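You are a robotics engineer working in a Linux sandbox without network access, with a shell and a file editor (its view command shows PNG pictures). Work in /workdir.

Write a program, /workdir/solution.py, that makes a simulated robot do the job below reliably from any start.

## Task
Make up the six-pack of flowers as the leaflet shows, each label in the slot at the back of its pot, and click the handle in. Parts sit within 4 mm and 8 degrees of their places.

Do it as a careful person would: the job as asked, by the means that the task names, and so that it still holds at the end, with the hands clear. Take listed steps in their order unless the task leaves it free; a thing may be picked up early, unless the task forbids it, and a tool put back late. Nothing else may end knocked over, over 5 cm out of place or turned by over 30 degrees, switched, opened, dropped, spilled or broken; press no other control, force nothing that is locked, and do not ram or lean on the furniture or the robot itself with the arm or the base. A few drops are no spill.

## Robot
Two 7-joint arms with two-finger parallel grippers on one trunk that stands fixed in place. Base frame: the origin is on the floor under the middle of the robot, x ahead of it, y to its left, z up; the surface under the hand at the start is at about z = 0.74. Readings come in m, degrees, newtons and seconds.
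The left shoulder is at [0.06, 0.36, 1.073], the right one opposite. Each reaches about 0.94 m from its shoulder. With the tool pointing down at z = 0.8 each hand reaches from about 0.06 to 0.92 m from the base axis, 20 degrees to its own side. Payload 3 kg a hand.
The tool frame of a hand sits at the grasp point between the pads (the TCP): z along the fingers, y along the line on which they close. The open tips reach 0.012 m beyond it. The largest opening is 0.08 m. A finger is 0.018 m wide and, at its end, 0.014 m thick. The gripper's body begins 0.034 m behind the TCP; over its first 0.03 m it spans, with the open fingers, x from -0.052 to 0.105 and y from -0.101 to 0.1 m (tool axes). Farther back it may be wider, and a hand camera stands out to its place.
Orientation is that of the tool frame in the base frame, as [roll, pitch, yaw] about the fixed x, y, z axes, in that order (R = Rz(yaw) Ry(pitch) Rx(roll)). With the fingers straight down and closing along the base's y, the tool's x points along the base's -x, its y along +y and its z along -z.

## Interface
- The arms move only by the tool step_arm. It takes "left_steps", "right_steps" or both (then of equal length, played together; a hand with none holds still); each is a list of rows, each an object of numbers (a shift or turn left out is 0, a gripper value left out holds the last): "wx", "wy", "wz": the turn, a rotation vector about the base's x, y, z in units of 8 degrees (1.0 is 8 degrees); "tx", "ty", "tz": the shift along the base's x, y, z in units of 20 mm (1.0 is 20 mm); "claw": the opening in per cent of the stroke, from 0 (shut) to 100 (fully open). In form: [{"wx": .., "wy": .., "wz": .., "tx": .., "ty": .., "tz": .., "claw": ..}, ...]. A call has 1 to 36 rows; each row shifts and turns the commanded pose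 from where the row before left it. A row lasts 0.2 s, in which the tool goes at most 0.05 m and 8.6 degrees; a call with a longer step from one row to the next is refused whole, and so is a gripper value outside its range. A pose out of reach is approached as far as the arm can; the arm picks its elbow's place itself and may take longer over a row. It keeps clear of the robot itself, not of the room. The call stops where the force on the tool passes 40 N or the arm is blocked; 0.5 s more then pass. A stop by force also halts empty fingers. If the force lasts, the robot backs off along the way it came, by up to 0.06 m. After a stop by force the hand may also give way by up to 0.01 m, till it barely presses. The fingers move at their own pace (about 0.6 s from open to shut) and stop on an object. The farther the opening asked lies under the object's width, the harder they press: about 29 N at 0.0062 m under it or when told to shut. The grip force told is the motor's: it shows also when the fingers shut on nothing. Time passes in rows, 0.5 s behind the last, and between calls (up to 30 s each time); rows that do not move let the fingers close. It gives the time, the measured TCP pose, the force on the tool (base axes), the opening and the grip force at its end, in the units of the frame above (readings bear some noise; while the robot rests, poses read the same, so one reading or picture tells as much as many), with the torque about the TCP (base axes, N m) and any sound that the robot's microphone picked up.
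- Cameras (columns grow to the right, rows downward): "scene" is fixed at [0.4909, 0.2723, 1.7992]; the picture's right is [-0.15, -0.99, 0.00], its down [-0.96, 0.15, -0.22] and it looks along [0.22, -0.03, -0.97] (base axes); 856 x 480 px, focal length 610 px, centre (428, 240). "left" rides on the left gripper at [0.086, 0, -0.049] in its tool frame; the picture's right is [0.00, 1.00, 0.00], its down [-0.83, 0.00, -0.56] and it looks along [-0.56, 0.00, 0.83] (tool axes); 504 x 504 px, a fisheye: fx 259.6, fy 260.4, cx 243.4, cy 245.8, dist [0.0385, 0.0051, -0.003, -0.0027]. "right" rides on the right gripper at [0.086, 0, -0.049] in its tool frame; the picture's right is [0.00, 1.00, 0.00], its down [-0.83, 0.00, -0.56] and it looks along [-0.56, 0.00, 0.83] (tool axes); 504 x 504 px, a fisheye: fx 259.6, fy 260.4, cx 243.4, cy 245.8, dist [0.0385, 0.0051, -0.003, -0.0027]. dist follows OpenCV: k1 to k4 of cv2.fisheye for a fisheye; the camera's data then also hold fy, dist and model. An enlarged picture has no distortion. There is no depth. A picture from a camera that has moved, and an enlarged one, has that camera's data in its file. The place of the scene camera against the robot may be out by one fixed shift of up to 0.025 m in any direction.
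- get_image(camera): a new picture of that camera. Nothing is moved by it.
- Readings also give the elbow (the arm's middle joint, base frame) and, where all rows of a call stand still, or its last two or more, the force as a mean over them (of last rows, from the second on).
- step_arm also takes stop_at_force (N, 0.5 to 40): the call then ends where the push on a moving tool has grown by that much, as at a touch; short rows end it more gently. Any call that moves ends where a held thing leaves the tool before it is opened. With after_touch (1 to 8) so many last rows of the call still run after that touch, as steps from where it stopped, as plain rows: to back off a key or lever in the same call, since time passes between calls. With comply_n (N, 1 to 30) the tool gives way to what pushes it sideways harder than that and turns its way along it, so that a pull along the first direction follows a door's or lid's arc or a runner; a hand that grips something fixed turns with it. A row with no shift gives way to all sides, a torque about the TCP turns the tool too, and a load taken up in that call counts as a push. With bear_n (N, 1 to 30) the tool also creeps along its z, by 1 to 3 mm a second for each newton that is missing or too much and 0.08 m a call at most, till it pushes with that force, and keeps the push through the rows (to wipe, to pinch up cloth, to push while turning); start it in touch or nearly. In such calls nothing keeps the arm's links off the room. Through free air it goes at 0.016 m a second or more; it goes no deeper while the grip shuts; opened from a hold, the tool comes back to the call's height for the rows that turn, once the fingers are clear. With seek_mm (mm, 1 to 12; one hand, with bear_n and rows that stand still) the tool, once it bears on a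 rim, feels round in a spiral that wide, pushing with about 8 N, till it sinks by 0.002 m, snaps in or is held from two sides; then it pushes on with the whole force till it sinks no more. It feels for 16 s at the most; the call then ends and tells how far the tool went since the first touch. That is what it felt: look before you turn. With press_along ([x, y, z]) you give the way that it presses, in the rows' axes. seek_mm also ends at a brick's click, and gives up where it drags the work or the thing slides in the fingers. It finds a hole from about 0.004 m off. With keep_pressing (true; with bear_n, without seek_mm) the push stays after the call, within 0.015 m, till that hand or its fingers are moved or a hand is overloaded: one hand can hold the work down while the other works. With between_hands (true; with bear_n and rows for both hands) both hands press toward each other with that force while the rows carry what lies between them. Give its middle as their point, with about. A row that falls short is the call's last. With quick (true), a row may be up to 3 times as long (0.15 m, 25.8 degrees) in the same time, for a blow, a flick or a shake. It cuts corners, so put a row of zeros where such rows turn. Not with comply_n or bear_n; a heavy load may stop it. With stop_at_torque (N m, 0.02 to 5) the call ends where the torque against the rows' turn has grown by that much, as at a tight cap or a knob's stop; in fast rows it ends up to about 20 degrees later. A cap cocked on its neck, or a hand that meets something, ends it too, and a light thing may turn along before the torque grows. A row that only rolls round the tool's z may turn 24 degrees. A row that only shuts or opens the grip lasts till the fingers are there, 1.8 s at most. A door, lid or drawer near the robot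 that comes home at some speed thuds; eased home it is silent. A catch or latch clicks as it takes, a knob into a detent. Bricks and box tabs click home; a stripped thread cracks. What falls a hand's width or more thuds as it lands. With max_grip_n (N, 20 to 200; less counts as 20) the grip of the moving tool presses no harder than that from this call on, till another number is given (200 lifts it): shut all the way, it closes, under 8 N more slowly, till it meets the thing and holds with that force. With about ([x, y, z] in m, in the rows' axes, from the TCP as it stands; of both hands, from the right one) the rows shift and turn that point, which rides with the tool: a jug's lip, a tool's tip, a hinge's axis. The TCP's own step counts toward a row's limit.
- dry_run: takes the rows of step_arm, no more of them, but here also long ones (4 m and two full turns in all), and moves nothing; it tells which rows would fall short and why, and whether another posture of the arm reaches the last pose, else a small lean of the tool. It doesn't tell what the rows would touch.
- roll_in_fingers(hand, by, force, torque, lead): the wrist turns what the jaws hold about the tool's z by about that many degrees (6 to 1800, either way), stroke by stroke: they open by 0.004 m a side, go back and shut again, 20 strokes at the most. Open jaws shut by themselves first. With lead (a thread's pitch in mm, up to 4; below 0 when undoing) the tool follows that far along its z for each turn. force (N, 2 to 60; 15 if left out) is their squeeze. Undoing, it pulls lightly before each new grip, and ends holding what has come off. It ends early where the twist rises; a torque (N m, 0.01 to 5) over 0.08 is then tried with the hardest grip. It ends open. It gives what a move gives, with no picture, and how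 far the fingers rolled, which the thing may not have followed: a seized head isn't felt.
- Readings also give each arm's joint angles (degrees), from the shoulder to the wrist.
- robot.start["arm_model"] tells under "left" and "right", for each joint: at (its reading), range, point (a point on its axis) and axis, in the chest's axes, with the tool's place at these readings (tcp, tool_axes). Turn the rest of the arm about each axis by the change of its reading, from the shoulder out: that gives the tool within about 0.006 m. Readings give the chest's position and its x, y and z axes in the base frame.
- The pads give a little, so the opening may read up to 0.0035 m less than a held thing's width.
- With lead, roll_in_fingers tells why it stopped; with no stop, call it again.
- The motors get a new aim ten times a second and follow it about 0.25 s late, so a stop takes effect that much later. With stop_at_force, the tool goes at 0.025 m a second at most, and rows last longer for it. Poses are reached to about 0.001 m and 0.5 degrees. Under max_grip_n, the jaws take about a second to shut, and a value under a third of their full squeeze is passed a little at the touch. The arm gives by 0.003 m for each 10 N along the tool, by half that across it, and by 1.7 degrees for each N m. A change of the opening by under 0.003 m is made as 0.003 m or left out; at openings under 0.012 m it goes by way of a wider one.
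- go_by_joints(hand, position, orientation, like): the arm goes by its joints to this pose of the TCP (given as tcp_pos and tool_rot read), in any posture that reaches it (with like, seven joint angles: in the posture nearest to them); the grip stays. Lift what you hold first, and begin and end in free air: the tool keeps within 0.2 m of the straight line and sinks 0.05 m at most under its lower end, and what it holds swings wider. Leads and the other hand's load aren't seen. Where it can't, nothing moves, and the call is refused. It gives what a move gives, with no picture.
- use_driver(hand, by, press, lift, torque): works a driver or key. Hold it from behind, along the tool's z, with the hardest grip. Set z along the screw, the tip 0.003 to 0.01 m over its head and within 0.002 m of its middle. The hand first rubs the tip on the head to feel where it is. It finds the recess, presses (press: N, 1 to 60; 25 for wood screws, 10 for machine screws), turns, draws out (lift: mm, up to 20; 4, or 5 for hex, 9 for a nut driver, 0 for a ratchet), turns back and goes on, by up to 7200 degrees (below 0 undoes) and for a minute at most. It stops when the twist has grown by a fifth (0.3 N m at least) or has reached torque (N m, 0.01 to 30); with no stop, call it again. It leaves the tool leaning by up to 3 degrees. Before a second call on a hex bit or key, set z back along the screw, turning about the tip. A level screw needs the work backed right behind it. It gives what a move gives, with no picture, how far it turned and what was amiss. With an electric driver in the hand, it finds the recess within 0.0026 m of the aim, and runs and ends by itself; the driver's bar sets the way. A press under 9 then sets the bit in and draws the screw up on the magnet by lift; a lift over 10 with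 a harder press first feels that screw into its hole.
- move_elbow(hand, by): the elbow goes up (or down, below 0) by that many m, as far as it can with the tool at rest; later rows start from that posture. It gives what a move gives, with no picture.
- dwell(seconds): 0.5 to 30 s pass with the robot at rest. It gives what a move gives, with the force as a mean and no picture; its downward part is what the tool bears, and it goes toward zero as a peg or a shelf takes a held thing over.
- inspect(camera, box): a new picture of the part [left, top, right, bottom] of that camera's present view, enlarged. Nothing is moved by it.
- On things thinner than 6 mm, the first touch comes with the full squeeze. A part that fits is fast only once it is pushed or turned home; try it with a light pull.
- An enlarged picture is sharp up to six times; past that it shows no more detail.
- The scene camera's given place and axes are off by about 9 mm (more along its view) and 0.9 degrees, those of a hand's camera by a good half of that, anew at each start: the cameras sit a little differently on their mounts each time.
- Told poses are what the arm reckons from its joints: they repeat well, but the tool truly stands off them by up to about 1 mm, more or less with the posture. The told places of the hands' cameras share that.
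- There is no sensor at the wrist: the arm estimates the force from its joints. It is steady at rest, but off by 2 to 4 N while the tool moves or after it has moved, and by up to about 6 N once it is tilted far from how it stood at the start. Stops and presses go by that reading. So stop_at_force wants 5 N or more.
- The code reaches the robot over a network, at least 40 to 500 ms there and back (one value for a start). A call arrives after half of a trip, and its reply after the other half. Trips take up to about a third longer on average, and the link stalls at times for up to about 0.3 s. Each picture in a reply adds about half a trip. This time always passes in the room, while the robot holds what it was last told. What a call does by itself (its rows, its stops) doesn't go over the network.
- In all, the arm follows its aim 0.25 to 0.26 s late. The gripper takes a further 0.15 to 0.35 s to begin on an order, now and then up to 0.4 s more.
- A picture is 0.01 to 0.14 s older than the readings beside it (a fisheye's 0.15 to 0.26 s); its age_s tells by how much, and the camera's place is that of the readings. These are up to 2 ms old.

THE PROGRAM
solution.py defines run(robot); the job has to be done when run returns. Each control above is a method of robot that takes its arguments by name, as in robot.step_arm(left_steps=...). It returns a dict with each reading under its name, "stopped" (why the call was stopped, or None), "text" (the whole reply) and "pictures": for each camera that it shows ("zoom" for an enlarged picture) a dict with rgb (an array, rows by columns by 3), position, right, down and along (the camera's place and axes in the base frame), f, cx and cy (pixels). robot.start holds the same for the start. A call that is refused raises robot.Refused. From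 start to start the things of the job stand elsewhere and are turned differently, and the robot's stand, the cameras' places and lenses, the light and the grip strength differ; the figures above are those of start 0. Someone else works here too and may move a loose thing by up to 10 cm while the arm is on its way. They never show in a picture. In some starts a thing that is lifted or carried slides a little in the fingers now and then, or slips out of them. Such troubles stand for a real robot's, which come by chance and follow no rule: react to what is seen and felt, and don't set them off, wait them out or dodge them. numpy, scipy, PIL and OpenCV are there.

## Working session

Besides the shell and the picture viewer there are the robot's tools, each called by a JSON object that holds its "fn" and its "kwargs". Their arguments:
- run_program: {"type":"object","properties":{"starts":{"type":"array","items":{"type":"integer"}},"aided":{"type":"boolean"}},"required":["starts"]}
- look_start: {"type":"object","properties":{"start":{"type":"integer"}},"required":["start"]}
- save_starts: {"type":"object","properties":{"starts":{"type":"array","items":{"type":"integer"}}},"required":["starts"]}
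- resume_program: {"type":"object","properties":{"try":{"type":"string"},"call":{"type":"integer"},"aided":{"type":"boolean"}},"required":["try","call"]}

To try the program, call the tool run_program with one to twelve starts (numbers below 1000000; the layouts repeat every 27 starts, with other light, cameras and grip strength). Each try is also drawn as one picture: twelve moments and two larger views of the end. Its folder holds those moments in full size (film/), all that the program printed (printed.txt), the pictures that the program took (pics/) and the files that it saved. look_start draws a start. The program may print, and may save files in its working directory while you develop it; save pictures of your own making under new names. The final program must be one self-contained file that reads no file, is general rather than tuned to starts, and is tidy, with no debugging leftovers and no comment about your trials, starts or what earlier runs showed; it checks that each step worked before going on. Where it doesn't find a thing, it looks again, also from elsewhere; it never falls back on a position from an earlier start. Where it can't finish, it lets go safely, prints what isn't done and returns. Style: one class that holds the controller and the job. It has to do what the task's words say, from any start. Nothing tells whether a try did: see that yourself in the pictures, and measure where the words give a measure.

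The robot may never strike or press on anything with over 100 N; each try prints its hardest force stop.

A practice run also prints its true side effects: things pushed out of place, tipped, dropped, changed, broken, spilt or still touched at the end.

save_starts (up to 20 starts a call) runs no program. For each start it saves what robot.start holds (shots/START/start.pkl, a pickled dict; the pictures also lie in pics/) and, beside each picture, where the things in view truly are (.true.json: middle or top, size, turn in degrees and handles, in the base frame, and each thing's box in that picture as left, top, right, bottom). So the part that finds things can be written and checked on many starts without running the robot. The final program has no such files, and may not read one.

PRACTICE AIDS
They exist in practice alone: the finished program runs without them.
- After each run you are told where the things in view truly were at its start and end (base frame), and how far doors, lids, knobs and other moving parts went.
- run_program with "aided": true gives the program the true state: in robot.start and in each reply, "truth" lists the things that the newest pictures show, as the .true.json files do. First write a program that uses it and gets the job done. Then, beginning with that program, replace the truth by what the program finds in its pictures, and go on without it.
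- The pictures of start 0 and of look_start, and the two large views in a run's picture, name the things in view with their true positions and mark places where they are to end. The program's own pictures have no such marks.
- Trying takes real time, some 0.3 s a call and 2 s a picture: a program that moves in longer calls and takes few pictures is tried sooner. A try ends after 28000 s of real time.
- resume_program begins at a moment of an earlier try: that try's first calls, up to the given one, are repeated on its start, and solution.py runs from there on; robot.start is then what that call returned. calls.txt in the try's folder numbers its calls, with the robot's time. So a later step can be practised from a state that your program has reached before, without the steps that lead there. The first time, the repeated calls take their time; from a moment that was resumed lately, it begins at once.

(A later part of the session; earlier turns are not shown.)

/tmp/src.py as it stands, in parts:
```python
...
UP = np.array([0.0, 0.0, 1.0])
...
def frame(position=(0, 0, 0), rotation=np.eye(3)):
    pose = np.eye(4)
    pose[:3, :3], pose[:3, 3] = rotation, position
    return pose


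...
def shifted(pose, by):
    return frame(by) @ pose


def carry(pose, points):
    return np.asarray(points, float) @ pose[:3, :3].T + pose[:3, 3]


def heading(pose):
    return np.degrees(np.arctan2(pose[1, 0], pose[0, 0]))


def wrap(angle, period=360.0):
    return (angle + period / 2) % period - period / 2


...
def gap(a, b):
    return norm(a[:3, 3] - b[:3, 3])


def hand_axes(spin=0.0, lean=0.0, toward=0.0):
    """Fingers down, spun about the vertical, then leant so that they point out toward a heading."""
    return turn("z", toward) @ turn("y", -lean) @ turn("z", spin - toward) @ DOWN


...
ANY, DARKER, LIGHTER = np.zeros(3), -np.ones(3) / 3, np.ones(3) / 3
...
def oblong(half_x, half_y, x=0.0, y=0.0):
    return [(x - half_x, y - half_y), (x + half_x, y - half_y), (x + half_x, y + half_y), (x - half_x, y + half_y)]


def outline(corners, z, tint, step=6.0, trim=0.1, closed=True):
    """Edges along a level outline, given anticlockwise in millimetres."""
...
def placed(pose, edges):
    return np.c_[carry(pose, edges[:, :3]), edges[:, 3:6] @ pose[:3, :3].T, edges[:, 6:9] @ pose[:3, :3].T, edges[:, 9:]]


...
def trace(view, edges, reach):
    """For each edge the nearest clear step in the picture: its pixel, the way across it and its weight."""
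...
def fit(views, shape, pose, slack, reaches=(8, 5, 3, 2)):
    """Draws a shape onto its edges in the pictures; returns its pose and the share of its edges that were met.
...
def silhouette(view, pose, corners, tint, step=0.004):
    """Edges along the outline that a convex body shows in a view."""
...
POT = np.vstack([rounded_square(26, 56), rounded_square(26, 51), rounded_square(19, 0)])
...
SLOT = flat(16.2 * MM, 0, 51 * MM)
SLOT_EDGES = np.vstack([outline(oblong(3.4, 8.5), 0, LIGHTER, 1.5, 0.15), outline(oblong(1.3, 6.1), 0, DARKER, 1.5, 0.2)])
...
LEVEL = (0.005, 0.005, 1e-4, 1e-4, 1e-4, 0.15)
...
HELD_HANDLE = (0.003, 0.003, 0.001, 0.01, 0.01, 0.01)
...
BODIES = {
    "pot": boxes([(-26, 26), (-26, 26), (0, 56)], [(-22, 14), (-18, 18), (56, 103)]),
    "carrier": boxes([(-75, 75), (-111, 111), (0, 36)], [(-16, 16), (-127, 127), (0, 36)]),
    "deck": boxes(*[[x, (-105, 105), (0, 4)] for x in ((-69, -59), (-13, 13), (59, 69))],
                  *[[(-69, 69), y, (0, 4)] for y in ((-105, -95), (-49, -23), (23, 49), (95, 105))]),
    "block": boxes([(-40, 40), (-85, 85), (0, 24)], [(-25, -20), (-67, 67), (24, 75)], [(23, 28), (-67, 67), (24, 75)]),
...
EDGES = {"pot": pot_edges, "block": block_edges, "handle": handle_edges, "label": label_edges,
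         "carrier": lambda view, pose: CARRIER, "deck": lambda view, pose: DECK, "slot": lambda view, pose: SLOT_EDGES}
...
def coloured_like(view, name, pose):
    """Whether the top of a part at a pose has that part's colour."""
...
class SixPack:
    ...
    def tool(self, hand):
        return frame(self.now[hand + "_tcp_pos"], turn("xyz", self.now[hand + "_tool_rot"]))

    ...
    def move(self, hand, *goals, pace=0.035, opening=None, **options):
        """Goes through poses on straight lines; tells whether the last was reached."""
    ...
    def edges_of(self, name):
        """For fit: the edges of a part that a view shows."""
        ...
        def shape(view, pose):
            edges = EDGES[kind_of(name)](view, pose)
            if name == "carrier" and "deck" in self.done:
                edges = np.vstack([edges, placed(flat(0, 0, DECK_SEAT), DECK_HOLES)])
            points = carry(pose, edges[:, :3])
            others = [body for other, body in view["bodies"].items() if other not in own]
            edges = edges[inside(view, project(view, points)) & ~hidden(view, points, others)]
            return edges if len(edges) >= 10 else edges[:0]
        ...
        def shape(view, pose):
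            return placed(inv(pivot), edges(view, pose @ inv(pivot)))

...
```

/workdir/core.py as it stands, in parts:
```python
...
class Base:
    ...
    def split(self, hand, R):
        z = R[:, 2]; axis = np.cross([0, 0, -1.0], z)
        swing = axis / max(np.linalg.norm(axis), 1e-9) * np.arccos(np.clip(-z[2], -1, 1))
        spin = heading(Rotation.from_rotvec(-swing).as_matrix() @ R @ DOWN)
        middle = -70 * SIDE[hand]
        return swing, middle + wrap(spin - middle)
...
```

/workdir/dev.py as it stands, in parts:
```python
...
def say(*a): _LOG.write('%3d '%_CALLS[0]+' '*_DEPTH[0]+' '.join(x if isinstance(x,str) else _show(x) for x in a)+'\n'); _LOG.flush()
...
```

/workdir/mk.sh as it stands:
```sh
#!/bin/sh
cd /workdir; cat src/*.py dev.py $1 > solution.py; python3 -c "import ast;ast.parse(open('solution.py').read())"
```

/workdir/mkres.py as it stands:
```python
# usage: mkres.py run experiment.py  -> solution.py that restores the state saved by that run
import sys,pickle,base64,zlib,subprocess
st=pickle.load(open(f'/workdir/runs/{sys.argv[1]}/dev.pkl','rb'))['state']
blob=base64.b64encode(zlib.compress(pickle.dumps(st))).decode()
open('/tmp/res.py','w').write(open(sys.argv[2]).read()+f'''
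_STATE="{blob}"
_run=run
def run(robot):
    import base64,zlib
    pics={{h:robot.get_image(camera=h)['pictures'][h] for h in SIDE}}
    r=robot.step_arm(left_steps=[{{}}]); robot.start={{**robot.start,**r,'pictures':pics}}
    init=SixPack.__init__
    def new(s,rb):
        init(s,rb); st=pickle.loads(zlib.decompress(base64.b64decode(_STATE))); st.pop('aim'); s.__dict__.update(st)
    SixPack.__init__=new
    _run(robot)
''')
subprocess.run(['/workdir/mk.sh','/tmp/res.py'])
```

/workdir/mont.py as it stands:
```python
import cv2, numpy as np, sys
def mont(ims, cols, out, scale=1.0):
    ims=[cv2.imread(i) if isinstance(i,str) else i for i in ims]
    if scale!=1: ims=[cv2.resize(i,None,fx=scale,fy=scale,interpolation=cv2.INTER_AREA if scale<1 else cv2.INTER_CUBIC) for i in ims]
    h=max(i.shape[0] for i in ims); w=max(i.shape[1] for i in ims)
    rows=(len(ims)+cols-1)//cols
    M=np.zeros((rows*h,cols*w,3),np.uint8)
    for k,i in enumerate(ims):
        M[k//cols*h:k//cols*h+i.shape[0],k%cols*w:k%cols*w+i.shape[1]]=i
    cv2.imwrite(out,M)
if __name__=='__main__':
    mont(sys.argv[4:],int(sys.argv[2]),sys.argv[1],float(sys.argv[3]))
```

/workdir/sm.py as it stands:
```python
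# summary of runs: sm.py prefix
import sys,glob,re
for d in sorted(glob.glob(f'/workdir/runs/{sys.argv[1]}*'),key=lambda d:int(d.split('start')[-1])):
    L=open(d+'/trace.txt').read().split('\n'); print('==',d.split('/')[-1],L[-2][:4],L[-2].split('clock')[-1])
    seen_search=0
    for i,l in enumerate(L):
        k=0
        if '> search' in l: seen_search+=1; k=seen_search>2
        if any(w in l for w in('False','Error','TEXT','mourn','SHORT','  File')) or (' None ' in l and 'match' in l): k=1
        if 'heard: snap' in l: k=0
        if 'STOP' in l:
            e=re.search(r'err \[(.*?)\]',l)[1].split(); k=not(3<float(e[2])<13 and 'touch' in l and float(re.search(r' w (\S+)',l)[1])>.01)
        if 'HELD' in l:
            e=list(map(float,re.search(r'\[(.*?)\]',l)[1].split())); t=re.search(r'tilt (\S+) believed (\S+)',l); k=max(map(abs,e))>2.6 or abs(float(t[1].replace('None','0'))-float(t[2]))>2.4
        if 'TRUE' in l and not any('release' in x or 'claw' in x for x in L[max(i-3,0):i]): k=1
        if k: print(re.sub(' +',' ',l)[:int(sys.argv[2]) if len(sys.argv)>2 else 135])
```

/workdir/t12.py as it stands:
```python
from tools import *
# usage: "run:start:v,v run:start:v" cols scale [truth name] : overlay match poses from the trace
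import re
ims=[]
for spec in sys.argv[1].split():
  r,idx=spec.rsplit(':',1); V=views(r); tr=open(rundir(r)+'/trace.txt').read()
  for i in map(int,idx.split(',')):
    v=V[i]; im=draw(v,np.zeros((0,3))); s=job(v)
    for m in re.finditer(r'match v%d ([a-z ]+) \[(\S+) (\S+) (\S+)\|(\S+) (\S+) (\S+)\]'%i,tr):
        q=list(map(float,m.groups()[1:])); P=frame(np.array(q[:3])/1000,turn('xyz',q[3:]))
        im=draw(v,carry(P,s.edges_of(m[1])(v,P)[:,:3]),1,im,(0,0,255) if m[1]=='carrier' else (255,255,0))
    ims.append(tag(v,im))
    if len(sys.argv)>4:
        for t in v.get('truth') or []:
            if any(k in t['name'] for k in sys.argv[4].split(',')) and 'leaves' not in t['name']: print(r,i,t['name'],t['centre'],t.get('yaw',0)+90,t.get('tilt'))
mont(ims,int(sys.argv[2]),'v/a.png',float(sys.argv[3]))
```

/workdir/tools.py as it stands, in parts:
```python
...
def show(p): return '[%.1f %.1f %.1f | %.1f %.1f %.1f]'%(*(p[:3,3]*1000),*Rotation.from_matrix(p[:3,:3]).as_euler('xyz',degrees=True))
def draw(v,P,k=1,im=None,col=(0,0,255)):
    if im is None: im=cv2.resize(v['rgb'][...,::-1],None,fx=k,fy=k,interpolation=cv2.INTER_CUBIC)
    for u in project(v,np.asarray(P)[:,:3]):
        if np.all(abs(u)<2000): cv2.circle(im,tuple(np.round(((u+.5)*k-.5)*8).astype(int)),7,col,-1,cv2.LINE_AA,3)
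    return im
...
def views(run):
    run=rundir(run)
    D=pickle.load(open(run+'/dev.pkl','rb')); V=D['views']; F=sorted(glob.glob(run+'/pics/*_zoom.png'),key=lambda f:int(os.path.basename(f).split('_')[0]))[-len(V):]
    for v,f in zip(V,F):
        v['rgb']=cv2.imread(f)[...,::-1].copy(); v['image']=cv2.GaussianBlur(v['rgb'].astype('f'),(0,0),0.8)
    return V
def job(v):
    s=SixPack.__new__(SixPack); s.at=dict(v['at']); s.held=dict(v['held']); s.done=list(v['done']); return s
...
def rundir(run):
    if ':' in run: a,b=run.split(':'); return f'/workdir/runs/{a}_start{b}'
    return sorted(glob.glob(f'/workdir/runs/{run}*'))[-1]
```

View /workdir/start0/pics/000_scene.png

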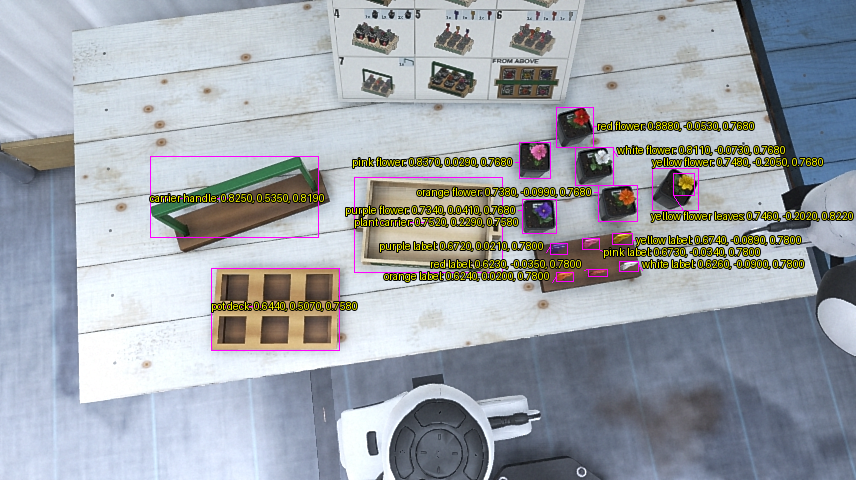

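```bash
cd /workdir && python3 sm.py 018 150 > /tmp/o.txt; sed -n '/018_start3/,$p' /tmp/o.txt | sed -n 8,70p | cut -c1-130; ls runs/018_start5; tail -5 runs/018_start5/calls.txt | cut -c1-400; cat runs/019_start5/printed.txt | cut -c1-900 | head -20; cat ex.py
```

```text
 44 < lay_deck False
 46 match v17 deck None 0.54
 46 match v17 deck None 0.54
 46 < lay_deck False
 96 < put_pot False
 96 > search (purple red pink orange white)
118 HELD purple true-believed(tool) [ 1.5 0.8 -5.8] tilt 0 believed 0.1 w 0.0521
119 HELD purple true-believed(tool) [ 2.9 0.3 -5.1] tilt 0 believed 0.4 w 0.0521
121 move left STOP [809.1 133.8 797.7|180.0 -30.1 0.0] err [-0.7 -1. 2.4] F [1.1 0.5 1.9] w 0.0521 2 (left hand): touch; the comma
179 match v63 pink None 0.26
179 < put_pot False
179 > search (pink white)
185 match v65 pink None 0.16
185 < take_pot False
185 > search (pink white)
204 match v71 pink slot None 0.10
204 match v71 pink slot None 0.06
204 match v71 pink slot None 0.09
204 match v71 pink slot None 0.16
210 HELD pink true-believed(tool) [ 3.4 0.1 -4.2] tilt 0 believed 0.4 w 0.0521
211 HELD pink true-believed(tool) [ 4.7 -0.6 -5.1] tilt 0 believed 0.5 w 0.0521
213 move left STOP [737.4 134.4 799.8|179.9 -28.3 0.3] err [-1. 0.5 1.9] F [0.9 0.6 3.8] w 0.0521 2 (left hand): touch; the comman
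296 match v98 pink label None 0.23
337 match v109 handle None 0.19
339 < fit_handle False
342 match v112 handle None 0.40
343 move left SHORT [790.2 200.0 1008.7|155.6 0.3 90.8] err [ 0.5 -3.7 -3.4] F [-0.2 0.3 1.1] w 0.0174 
345 < fit_handle False
348 match v115 handle None 0.39
350 < fit_handle False
355 HELD handle true-believed(tool) [-2.7 0.3 -2.4] tilt 0 believed 0.2 w 0.0174
356 HELD handle true-believed(tool) [-2.7 0.3 -2.4] tilt 0 believed 0.2 w 0.0174
356 match v120 handle None 0.44
358 HELD handle true-believed(tool) [-2.7 -0.4 -2. ] tilt 0 believed 0.2 w 0.0174
358 < fit_handle False
361 match v123 handle None 0.44
363 < fit_handle False
 File "solution.py", line 1228, in run
 File "solution.py", line 1154, in work
 File "solution.py", line 843, in persist
 raise RuntimeError(f"the {name} could not be put in its place")
RuntimeError: the handle could not be put in its place
== 018_start4  64   183.8
 32 match v12 carrier None 0.42
 32 > search (carrier)
 34 < lay_deck False
 35 move left SHORT [794.4 22.5 882.5|179.6 -0.2 80.9] err [-78.8 35.6 13.3] F [-0.8 0. -0.9] w 0.024 
 36 move left SHORT [794.7 22.7 882.8|179.6 -0.1 81.4] err [-78.5 35.8 13.6] F [-1.2 0.2 0.1] w 0.024 
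 37 match v14 carrier None 0.04
 37 > search (carrier)
 39 < lay_deck False
 48 match v18 deck None 0.53
 48 < lay_deck False
 50 match v19 deck None 0.41
 50 > search (deck)
 52 match v20 deck None 0.51
 54 match v21 deck None 0.43
 56 match v22 deck None 0.50
 58 match v23 deck None 0.50
 61 match v24 deck None 0.27
 64 match v25 deck None 0.33
 File "solution.py", line 1228, in run
 File "solution.py", line 1149, in work
calls.txt
dev.pkl
film
film.png
pics
printed.txt
solution.py
trace.txt
126 290.6 s step_arm
127 291.4 s step_arm
128 291.5 s inspect
129 292.4 s step_arm
130 293.1 s step_arm
def experiment(s):
    h='right'
    g=shifted(s.tool(h),(-.05,.1,0)); s.aim[h]=s.tool(h)
    r=s.robot.dry_run(right_steps=[{'tx':-2.5,'ty':5}]); say(r['text'][-600:])
    s.move(h,g); say(s.now['text'])
    say(str(s.robot.start.get('arm_model',{}).get('right'))[:900])
```

```bash
cd /workdir && cat runs/019_start5/trace.txt | cut -c1-700 | head -30; sed -n '/018_start5/,$p' /tmp/o.txt | cut -c1-150 | head -14
```

```text
  1 right hand would fall short: row 1 (row 1: joint 1 at its end (1 is at the shoulder); short by 0.112 m and 0.0 degrees; another posture of the arm reaches the last pose)
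  2 move right SHORT [710.8 25.6 921.3|179.8 -19.4 -6.8] err [ 48.8 -99.5   0.7] F [ 0.8 -1.8  0.3] w 0.0516 
  2 clock: 282.0
left_tcp_pos: [0.5, 0.5993, 1.0192]
left_tool_rot: [179.8, -20.3, -0.1]
left_force: [0.2, 1.6, -1.2]
left_wrist_torque: [-0.08, 0.11, 0.07]
left_grip_width: 0.0576
left_gripper_force: 0.1
left_joint angles: [18.3, -16.0, -49.2, 145.0, -2.9, 28.3, -209.4]
left_elbow: [0.0459, 0.4299, 1.392]
right_tcp_pos: [0.7108, 0.0256, 0.9213]
right_tool_rot: [179.8, -19.4, -6.8]
right_force: [0.8, -1.8, 0.3]
right_wrist_torque: [0.05, 0.12, 0.1]
right_grip_width: 0.0516
right_gripper_force: 20.9
right_joint angles: [163.7, -86.2, -89.2, 83.4, -105.0, 86.1, -105.5]
right_elbow: [0.3861, -0.3689, 1.0951]
right hand out of reach, approached as far as the arm can: row 1 (row 1: joint 1 at its end (1 is at the shoulder); short by 0.027 m and 0.0 degrees)
right joints allow a turn about the tool's z of: [220.0, -100.0]
chest position: [-0.0, 0.0, 1.0731]
chest axes: [[1.0, 0.0, 0.0], [0.0, 1.0, 0.0], [0.0, 0.0, 1.0]]
  2 {'at': [15.46, 10.51, 5.34, 102.73, -1.06, 66.82, 21.18], 'range': [[-164.0, 164.0], [-99.0, 99.0], [-164.0, 164.0], [6.0, 174.0], [-164.0, 164.0], [-33.0, 179.0], [-209.0, 119.0]], 'point': [[0.06, -0.36, 0.0], [0.06, -0.36, 0.0], [0.1156, -0.3446, 0.3107], [0.1914, -0.3157, 0.2957], [0.5515, -0.1782, 0.2203], [0.5515, -0.1782, 0.2203], [0.6335, -0.1465, 0.1133]], 'axis': [[0.0, 0.0, 1.0], [-0.2666, 0.9638, 0.0], [0.1759, 0.0486, 0.9832], [-0.3536, 0.9352, 0.017], [0.8574, 0.3314, -0.3938], [-0.3605, 0.9328, 0.0], [-0.0002, -0.0001, -1.0]], 'slides': [False, False, False, False, False, False, False], 'tcp': [0.6335, -0.1465, 0.0133], 'tool_axes': [[-1.0, 0.0009, 0.0002], [0.0009, 1.0, -
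  2 end (deck red) {left[-4.6 -4.9 -7.2|0.0 0.2 0.3] right[-1.2 1.8 -3.7|0.2 -0.2 0.6]} clock 282
== 018_start5 130   293.1
 34 move left STOP [755.7 188.7 782.5|180.0 -0.5 89.8] err [-2.4 1.1 17. ] F [0.4 0.3 0.3] w 0.024 1 (left hand): touch; the commanded pose now li
 34 < lay_deck False
 60 TRUE purple flower [0.765, -0.021, 0.768] 14 tilt 0 was [0.713, 0.012, 0.768]
 60 match v21 purple None 0.15
 60 < take_pot False
 60 > search (purple yellow red pink orange white)
111 move right SHORT [712.0 25.3 920.7|179.8 -19.5 -6.9] err [ 121.6 -244. 65.3] F [ 0.1 -1.5 0.7] w 0.0516 
112 move right SHORT [711.0 25.1 920.1|179.8 -19.4 -6.8] err [ 120.6 -244.2 64.7] F [ 0.2 -1.6 0.6] w 0.0516 
114 move right SHORT [710.2 26.2 920.2|179.8 -19.4 -6.8] err [ 120.5 -242.9 90.4] F [ 0.5 -2.3 0.6] w 0.0516 
115 move right SHORT [710.2 26.2 920.1|179.8 -19.5 -6.8] err [ 120.5 -242.9 133.3] F [ 0.5 -2.1 0.6] w 0.0516 
116 move right SHORT [710.2 26.2 920.2|179.8 -19.5 -6.8] err [ 120.5 -242.9 65.4] F [ 0.5 -2.3 0.6] w 0.0516 
117 move right SHORT [709.3 26.4 919.7|-179.6 -19.4 -7.5] err [ 119.6 -242.7 64.9] F [ 0.9 -1.9 0.4] w 0.0516 
119 move right SHORT [709.5 27.6 919.5|-179.6 -19.4 -7.5] err [ 119.6 -241.6 89.6] F [ 0.6 -2.4 0.4] w 0.0516 
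```

```bash
cd /workdir && cat > ex.py <<'E'
def experiment(s):
    h='right'
    J=lambda: (str(s.now[h+'_joint angles']),str(s.now[h+'_elbow']),s.tool(h),s.now['clock'])
    say(*J())
    for k in range(2):
        r=s.robot.move_elbow(hand=h,by=0.3); s.now.update(r); say(*J(), r['text'].split('right_elbow')[1][30:300])
    s.aim[h]=s.tool(h)
    s.move(h,shifted(s.tool(h),(0,-.1,.12))); say(*J())
    g=s.tool(h)
    r=s.robot.go_by_joints(hand=h,position=s.now[h+'_tcp_pos'],orientation=s.now[h+'_tool_rot'],like=[0,10,0,110,0,70,-150]); s.now.update(r); say(*J(), r['text'].split('right_elbow')[1][30:300])
    s.aim[h]=s.tool(h)
    for p in ((.8,-.2,.95),(.6,-.62,1.0),(.75,.1,.97),(.5,-.5,1.02),(.75,.1,.97)):
        s.move(h,frame(p,hand_axes(180,25))); say(*J())
E
python3 mkres.py 018_start5 ex.py
```

```text
(no output)
```

{"fn": "resume_program", "kwargs": {"try": "018_start5", "call": 112}}

```text
start 5: the program ran to its end; ended at 285 s after 7 calls; force stops 0; side effects: pack pot white is still touched; picture: runs/020_start5/film.png
truly, at the start (base frame, m): plant carrier middle [0.758, 0.188, 0.758], turned -90.0 degrees; pot deck middle [0.687, 0.534, 0.758], turned -114.0 degrees; red flower middle [0.898, -0.043, 0.768], turned -66.0 degrees; red label middle [0.582, 0.008, 0.78], turned -89.0 degrees; yellow flower middle [0.747, -0.192, 0.768], turned -112.0 degrees; yellow label middle [0.633, -0.046, 0.78], turned -89.0 degrees; purple flower middle [0.713, 0.012, 0.768], turned -76.0 degrees; purple label middle [0.632, 0.064, 0.78], turned -89.0 degrees; white flower middle [0.849, -0.208, 0.768], turned -100.0 degrees; white label middle [0.585, -0.047, 0.78], turned -89.0 degrees; orange flower middle [0.753, -0.103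, 0.768], turned -116.0 degrees; orange label middle [0.584, 0.063, 0.78], turned -89.0 degrees; pink flower middle [0.906, 0.148, 0.768], turned -126.0 degrees; pink label middle [0.632, 0.009, 0.78], turned -89.0 degrees; carrier handle middle [0.9, 0.498, 0.819], turned -95.0 degrees; yellow flower leaves middle [0.744, -0.189, 0.822], turned to 0.0 degrees (shut 0.0, open 75.0)
truly, at the end (base frame, m): plant carrier middle [0.757, 0.188, 0.758], turned -90.0 degrees; pot deck middle [0.756, 0.188, 0.771], turned -90.0 degrees; red flower middle [0.792, 0.26, 0.773], turned -90.0 degrees; red label middle [0.582, 0.008, 0.78], turned -89.0 degrees; yellow flower middle [0.747, -0.192, 0.768], turned -112.0 degrees; yellow label middle [0.633, -0.046, 0.78], turned -89.0 degrees; purple flower middle [0.765, -0.021, 0.768], turned -76.0 degrees; purple label middle [0.632, 0.064, 0.78], turned -89.0 degrees; white flower middle [0.731, -0.077, 1.012], turned -97.0 degrees; white label middle [0.585, -0.047, 0.78], turned -89.0 degrees; orange flower middle [0.753, -0.103, 0.768], turned -116.0 degrees; orange label middle [0.584, 0.063, 0.78], turned -89.0 degrees; pink flower middle [0.792, 0.386, 0.768], turned -90.0 degrees; pink label middle [0.632, 0.009, 0.78], turned -89.0 degrees; carrier handle middle [0.9, 0.498, 0.819], turned -95.0 degrees; white flower leaves middle [0.73, -0.077, 1.066], turned to -0.0 degrees (shut 0.0, open 75.0)
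truly, parts that move: yellow flower leaves turns from 0 (shut) to 75 (open) degrees: 0 at the start, 0 to 0 on the way, 0 at the end; white flower leaves turns from 0 (shut) to 75 (open) degrees: 0 at the start, 0 to 0 on the way, -0 at the end
Refused: it found no way there; nothing moved
```

```bash
cd /workdir && cat runs/020_start5/trace.txt | cut -c1-420 | head -8
```

```text
  0 [163.7, -86.2, -89.3, 83.4, -105.1, 86.0, -105.5] [0.3861, -0.3689, 1.0951] [711.2 25.2 920.4|179.8 -19.4 -6.8] 281.9
  1 [163.7, -84.8, -90.6, 83.3, -103.5, 84.8, -105.3] [0.3851, -0.3692, 1.1009] [711.2 25.2 920.5|179.8 -19.4 -6.8] 282.9 ght hand out of reach, approached as far as the arm can: row 1
chest position: [-0.0, 0.0, 1.0731]
chest axes: [[1.0, 0.0, 0.0], [0.0, 1.0, 0.0], [0.0, 0.0, 1.0]]
  2 [163.7, -84.8, -90.7, 83.3, -103.5, 84.8, -105.3] [0.3851, -0.3692, 1.1009] [711.2 25.2 920.4|179.8 -19.4 -6.8] 283.8 ght hand out of reach, approached as far as the arm can: row 1
chest position: [-0.0, 0.0, 1.0731]
chest axes: [[1.0, 0.0, 0.0], [0.0, 1.0, 0.0], [0.0, 0.0, 1.0]]
  3 [149.1, -77.2, -81.4, 92.8, -95.0, 91.2, -110.8] [0.3639, -0.447, 1.155] [710.5 -74.0 1040.8|179.8 -19.4 -6.8] 285.3
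```

```bash
cd /workdir && python3 t12.py "018:4:11,12 018:0:11,12 018:2:13 018:3:16" 3 0.7; grep -n "match v1[12] " runs/018_start[0-5]/trace.txt | cut -c1-130
```

```text
runs/018_start0/trace.txt:22: 30  match v11 deck [754.5 228.3 860.1|-0.1 -0.1 -11.7] 0.94
runs/018_start0/trace.txt:23: 30  match v11 carrier [752.0 229.1 740.0|0.0 0.0 -11.8] 1.00
runs/018_start0/trace.txt:25: 32  match v12 deck [754.5 229.9 799.9|-0.0 -0.1 -11.7] 0.97
runs/018_start0/trace.txt:26: 32  match v12 carrier [752.0 228.7 740.0|-0.0 -0.0 -11.8] 0.89
runs/018_start1/trace.txt:22: 30  match v11 deck [705.1 217.4 860.3|-0.4 0.1 8.0] 0.87
runs/018_start1/trace.txt:23: 30  match v11 carrier [706.5 217.3 740.1|0.0 -0.0 7.9] 0.99
runs/018_start1/trace.txt:25: 32  match v12 deck [705.2 216.3 801.1|0.1 0.1 7.9] 0.97
runs/018_start1/trace.txt:26: 32  match v12 carrier [707.0 217.4 740.4|0.0 -0.0 8.0] 1.00
runs/018_start2/trace.txt:22: 30  match v11 deck [747.0 205.5 859.6|0.1 -0.2 2.1] 0.64
runs/018_start2/trace.txt:23: 30  match v11 carrier [745.8 203.5 739.9|-0.0 0.0 2.3] 0.90
runs/018_start2/trace.txt:25: 32  match v12 deck [747.7 206.2 800.8|0.1 -0.3 2.1] 0.84
runs/018_start2/trace.txt:26: 32  match v12 carrier [746.7 203.6 740.0|-0.0 0.0 2.3] 0.99
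runs/018_start3/trace.txt:22: 30  match v11 deck [785.0 205.9 858.1|0.0 -0.2 0.8] 0.90
runs/018_start3/trace.txt:23: 30  match v11 carrier [788.6 207.5 740.0|-0.0 0.0 0.6] 0.91
runs/018_start3/trace.txt:25: 32  match v12 deck [786.5 205.5 798.4|0.0 -0.1 0.8] 0.93
runs/018_start3/trace.txt:26: 32  match v12 carrier [788.8 207.5 740.2|0.0 -0.0 0.7] 0.99
runs/018_start4/trace.txt:22: 30  match v11 deck [792.3 196.5 861.1|-0.2 0.1 -4.1] 0.83
runs/018_start4/trace.txt:23: 30  match v11 carrier [791.3 197.5 740.1|0.0 -0.0 -3.7] 1.00
runs/018_start4/trace.txt:25: 32  match v12 deck [792.1 197.3 802.6|-0.2 0.1 -3.6] 0.93
runs/018_start4/trace.txt:26: 32  match v12 carrier None 0.42
runs/018_start5/trace.txt:22: 30  match v11 deck [755.8 189.8 860.8|-0.3 0.2 -0.6] 0.87
runs/018_start5/trace.txt:23: 30  match v11 carrier [758.6 187.5 740.0|0.0 -0.0 -0.5] 0.98
runs/018_start5/trace.txt:25: 32  match v12 deck [755.4 188.4 800.4|0.2 0.1 -0.2] 0.95
runs/018_start5/trace.txt:26: 32  match v12 carrier [758.2 187.9 740.0|-0.0 -0.0 -0.5] 0.95
```

View /workdir/v/a.png

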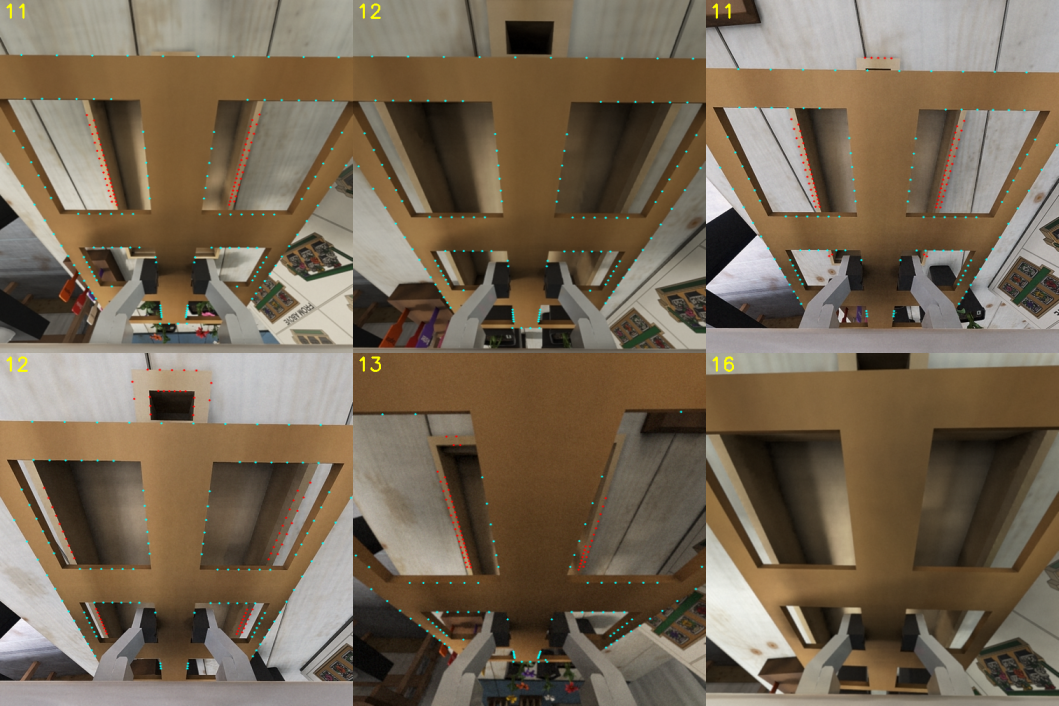

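```bash
cd /workdir && cat > t13.py <<'E'
from tools import *
import re
def shrink(v,ppm,dist):
    k=min(1,ppm*1000*dist/v['f']); 
    if k>.9: return v
    im=cv2.resize(v['rgb'].astype('f'),None,fx=k,fy=k,interpolation=cv2.INTER_AREA)
    return {**v,'rgb':im.astype('u1'),'image':cv2.GaussianBlur(im,(0,0),0.8),'f':v['f']*k,'centre':(v['centre']+.5)*k-.5}
GREYER=np.array([-0.8,0,0.5])
def model(tint,inner,slot):
    def f(view,pose):
        e=silhouette(view,pose,POT,tint,0.003)
        if view['f']/gap(view['pose'],pose)>1500:
            if inner: e=np.vstack([e,outline(oblong(inner,inner),56,DARKER,4,0.15)])
            if slot: e=np.vstack([e,placed(SLOT,SLOT_EDGES[::2])])
        return e
    return f
cases=[]
for st in range(6):
    V=views(f'018:{st}'); tr=open(rundir(f'018:{st}')+'/trace.txt').read()
    for m in re.finditer(r'match v(\d+) (red|yellow|purple|white|orange|pink) ',tr):
        v=V[int(m[1])]; c=m[2]; T={t['name']:t for t in v['truth'] or []}
        if c+' flower' not in T: continue
        held=[h for h in v['held'] if v['held'][h][0]==c]
        P=v['bodies'][c][0]; t=T[c+' flower']
        if held or norm(P[:2,3]-t['centre'][:2])>.012: continue
        cases.append((st,v,c,t))
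print(len(cases))
for name,(ppm,mod) in dict(old=(99,pot_edges),s32=(3.2,pot_edges),a=(3.2,model(GREYER,24,1)),b=(3.2,model(DARKER,24,1)),c=(2.5,model(GREYER,24,1)),d=(2.5,model(GREYER,24,0))).items():
    EDGES['pot']=mod; R=[]
    for st,v,c,t in cases:
        P=v['bodies'][c][0].copy(); P[2,3]=t['centre'][2]-.028; w=shrink(v,ppm,norm(v['pose'][:3,3]-P[:3,3]-.056*UP)); s=job(v)
        p,sh=fit([w],s.edges_of(c),P,LEVEL); p,sh2=fit([w],s.edges_of(c),p,LEVEL,(3,2))
        R.append([*((p[:2,3]-t['centre'][:2])*1000),wrap(heading(p)-t['yaw']-90,90),sh,t['centre'][2]>.771])
    R=np.array(R)
    for k in (0,1):
        r=R[R[:,4]==k]; print(name,'seated' if k else 'table',len(r),'rms',np.sqrt((r[:,:3]**2).mean(0)),'max',abs(r[:,:3]).max(0),'share',np.percentile(r[:,3],[0,10,50]))
E
python3 t13.py
```

```text
147
old table 89 rms [1.12  0.895 0.383] max [4.879 1.984 1.068] share [0.237 0.47  0.557]
old seated 58 rms [1.313 1.21  4.148] max [ 3.133  5.146 26.46 ] share [0.072 0.138 0.359]
s32 table 89 rms [0.845 0.809 0.321] max [3.7   1.841 0.703] share [0.387 0.433 0.686]
s32 seated 58 rms [1.245 1.733 4.387] max [ 2.708  4.569 26.315] share [0.134 0.263 0.36 ]
a table 89 rms [0.965 0.786 0.356] max [4.056 1.882 0.826] share [0.315 0.55  0.689]
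a seated 58 rms [1.318 1.026 2.85 ] max [ 2.375  4.185 20.591] share [0.066 0.263 0.63 ]
b table 89 rms [0.955 0.816 0.373] max [3.975 1.879 0.853] share [0.415 0.563 0.688]
b seated 58 rms [1.255 1.098 3.616] max [ 2.066  4.508 26.407] share [0.11  0.28  0.543]
c table 89 rms [1.067 0.785 0.363] max [5.232 1.793 0.998] share [0.332 0.603 0.788]
c seated 58 rms [1.062 1.074 2.803] max [ 2.028  4.7   20.289] share [0.05  0.567 0.681]
d table 89 rms [0.897 0.79  0.316] max [4.046 1.716 0.625] share [0.5   0.532 0.761]
d seated 58 rms [1.048 1.266 3.488] max [ 2.767  5.678 25.546] share [0.121 0.462 0.636]
```

```bash
cd /workdir && sed -i '/^for name,(ppm,mod)/,$d' t13.py && cat >> t13.py <<'E'
EDGES['pot']=model(GREYER,24,1); R=[]
for st,v,c,t in cases:
    P=v['bodies'][c][0].copy(); P[2,3]=t['centre'][2]-.028; w=shrink(v,2.5,norm(v['pose'][:3,3]-P[:3,3]-.056*UP)); s=job(v)
    p,sh=fit([w],s.edges_of(c),P,LEVEL); p,sh2=fit([w],s.edges_of(c),p,LEVEL,(3,2))
    e=(p[:2,3]-t['centre'][:2])*1000
    if sh<.5 or abs(e).max()>2.5:
        print(st,v['n'],c,e,sh,sh2,t['centre']); R.append(cv2.resize(tag(w,draw(w,carry(p,s.edges_of(c)(w,p)[:,:3]),2)),(400,400)))
mont(R,4,'v/a.png',.65)
E
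python3 t13.py
```

```text
147
2 49 red [0.332 3.58 ] 0.32355499851937386 0.3541071319112591 [0.776, 0.275, 0.773]
3 30 purple [ 5.232 -1.134] 0.3322523252287907 0.268411822342754 [0.745, 0.025, 0.768]
3 30 purple [ 5.232 -1.134] 0.3322523252287907 0.268411822342754 [0.745, 0.025, 0.768]
3 65 pink [-1.862 -4.7  ] 0.0499562032187163 0.0859835551152775 [0.751, 0.134, 0.773]
3 98 pink [ 0.84  -1.732] 0.3726118706368111 0.4331774668062114 [0.753, 0.133, 0.773]
```

View /workdir/v/a.png

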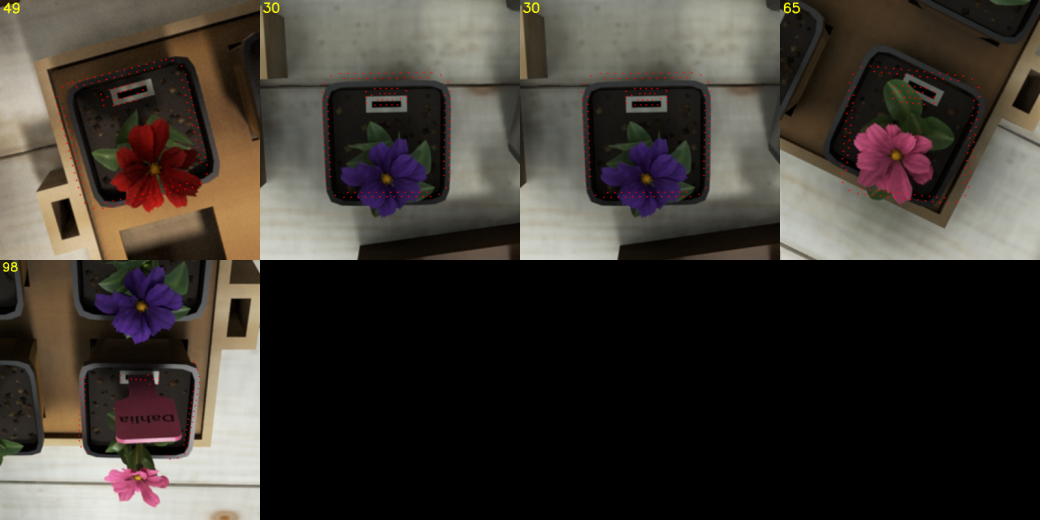

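```bash
cd /workdir && grep -n "handle" runs/018_start3/trace.txt | sed -n '3,22p' | cut -c1-140; cat > t14.py <<'E'
from tools import *
exec(open('t13.py').read().split('GREYER=')[0].split('import re')[1])
ims=[]
for r,i in (('018:3',109),('018:3',112),('018:3',120),('017:19',77)):
    V=views(r); vs=V[i:i+2]; s=job(vs[0]); P=vs[0]['bodies']['handle'][0]; C=vs[0]['at']['carrier']
    for ppm in (3.2,2.5,2):
        ws=[shrink(v,ppm,norm(v['pose'][:3,3]-carry(C,(0,y,.045)))) for v,y in zip(vs,(.11,-.105))]
        p,sh=fit(ws,s.edges_of('handle'),P,HELD_HANDLE)
        for w in ws: w['bodies']={**w['bodies'],'handle':(p,BODIES['handle'])}
        c,sc=fit(ws,s.edges_of('carrier'),C,LEVEL)
        print(r,i,ppm,[w['image'].shape[0] for w in ws],show(inv(P)@p),'%.2f'%sh,show(inv(C)@c),'%.2f'%sc,show(inv(c)@p),coloured_like(ws[0],'handle',p))
    if i in (109,77):
      for w in ws:
        im=draw(w,carry(p,s.edges_of('handle')(w,p)[:,:3]),2); im=draw(w,carry(c,s.edges_of('carrier')(w,c)[:,:3]),2,im,(255,255,0)); ims.append(cv2.resize(im,(400,400)))
mont(ims,4,'v/a.png',.75)
E
python3 t14.py
```

```text
343:328 > fit_handle
344:330  match v108 handle [854.9 505.2 745.0|0.0 0.0 24.6] 0.61
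346:336    HELD handle true-believed(tool) [-0.9  0.7 -1.1] tilt 0 believed 0.7 w 0.0174
347:337    HELD handle true-believed(tool) [ 0.1  0.7 -1.1] tilt 0 believed 0.7 w 0.0174
348:337  match v109 handle None 0.19
349:339    HELD handle true-believed(tool) [-0.9  1.  -1.1] tilt 0 believed 0.7 w 0.0174
351:339 < fit_handle False
352:339 > fit_handle
353:341    HELD handle true-believed(tool) [-0.2  1.3 -0.6] tilt 0 believed 0.6 w 0.0174
354:342    HELD handle true-believed(tool) [-1.2  1.2 -0.6] tilt 0 believed 0.6 w 0.0174
355:342  match v112 handle None 0.40
357:345    HELD handle true-believed(tool) [-0.5  0.5 -0.7] tilt 1 believed 0.3 w 0.0174
359:345 < fit_handle False
360:345 > fit_handle
361:347    HELD handle true-believed(tool) [-0.5  1.4 -1.3] tilt 1 believed 0.3 w 0.0174
362:348    HELD handle true-believed(tool) [-0.5  1.4 -1.3] tilt 1 believed 0.3 w 0.0174
363:348  match v115 handle None 0.39
364:350    HELD handle true-believed(tool) [-0.8  1.  -0.8] tilt 1 believed 0.2 w 0.0174
366:350 < fit_handle False
367:350 > fit_handle
018:3 109 3.2 [504, 360] [1.8 4.6 -0.6 | 0.5 -0.5 0.0] 0.24 [0.1 -1.1 0.0 | -0.0 0.0 0.1] 0.62 [0.8 0.7 47.5 | 0.0 -0.0 0.4] True
018:3 109 2.5 [504, 282] [1.9 4.5 -0.6 | 0.5 -0.5 0.0] 0.28 [-0.0 -1.1 0.0 | 0.0 0.0 0.0] 0.62 [1.0 0.6 47.5 | 0.0 -0.0 0.4] True
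018:3 109 2 [428, 225] [2.4 0.6 0.1 | -0.3 -0.8 -0.2] 0.58 [-0.0 -1.1 0.0 | 0.0 0.0 -0.0] 0.63 [1.5 -3.2 48.2 | -0.7 -0.3 0.2] True
018:3 112 3.2 [504, 360] [2.5 1.1 -0.0 | -0.1 -0.9 -0.2] 0.48 [-0.4 0.9 0.0 | -0.0 -0.0 -0.2] 0.56 [2.2 -3.8 48.4 | -0.4 -0.4 0.3] True
018:3 112 2.5 [504, 281] [2.5 1.1 0.0 | -0.2 -0.9 -0.2] 0.52 [-0.5 0.9 0.0 | -0.0 -0.0 -0.2] 0.55 [2.3 -3.8 48.4 | -0.5 -0.4 0.3] True
018:3 112 2 [431, 225] [2.2 0.8 0.1 | -0.3 -0.9 -0.3] 0.55 [-0.5 0.9 0.0 | -0.0 -0.0 -0.2] 0.56 [2.1 -4.1 48.5 | -0.6 -0.4 0.3] True
018:3 120 3.2 [504, 359] [-0.0 0.1 0.1 | -0.0 0.0 -0.0] 0.52 [-1.4 -0.0 0.0 | -0.0 0.0 0.1] 0.58 [1.8 -0.1 41.2 | -0.1 -0.2 0.1] True
018:3 120 2.5 [504, 281] [-0.0 0.1 0.1 | -0.0 0.0 -0.0] 0.60 [-1.4 -0.1 0.0 | -0.0 0.0 0.1] 0.57 [1.8 -0.0 41.2 | -0.1 -0.2 0.1] True
018:3 120 2 [423, 225] [-0.0 0.0 0.1 | -0.0 0.0 -0.0] 0.64 [-1.4 -0.0 0.0 | -0.0 0.0 0.1] 0.64 [1.8 -0.1 41.2 | -0.1 -0.2 0.1] True
017:19 77 3.2 [504, 368] [-1.1 0.7 0.2 | 0.2 0.7 -0.0] 0.71 [-1.0 0.6 0.0 | -0.0 0.0 0.0] 0.84 [1.1 -1.7 50.6 | 0.1 0.8 -0.1] True
017:19 77 2.5 [504, 288] [-1.1 0.7 0.2 | 0.2 0.7 -0.0] 0.72 [-1.0 0.6 0.0 | -0.0 0.0 0.0] 0.85 [1.1 -1.7 50.6 | 0.1 0.8 -0.1] True
017:19 77 2 [504, 230] [-1.1 0.7 0.2 | 0.2 0.7 -0.0] 0.73 [-1.0 0.6 0.0 | -0.0 0.0 0.0] 0.89 [1.0 -1.7 50.6 | 0.1 0.8 -0.1] True
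```

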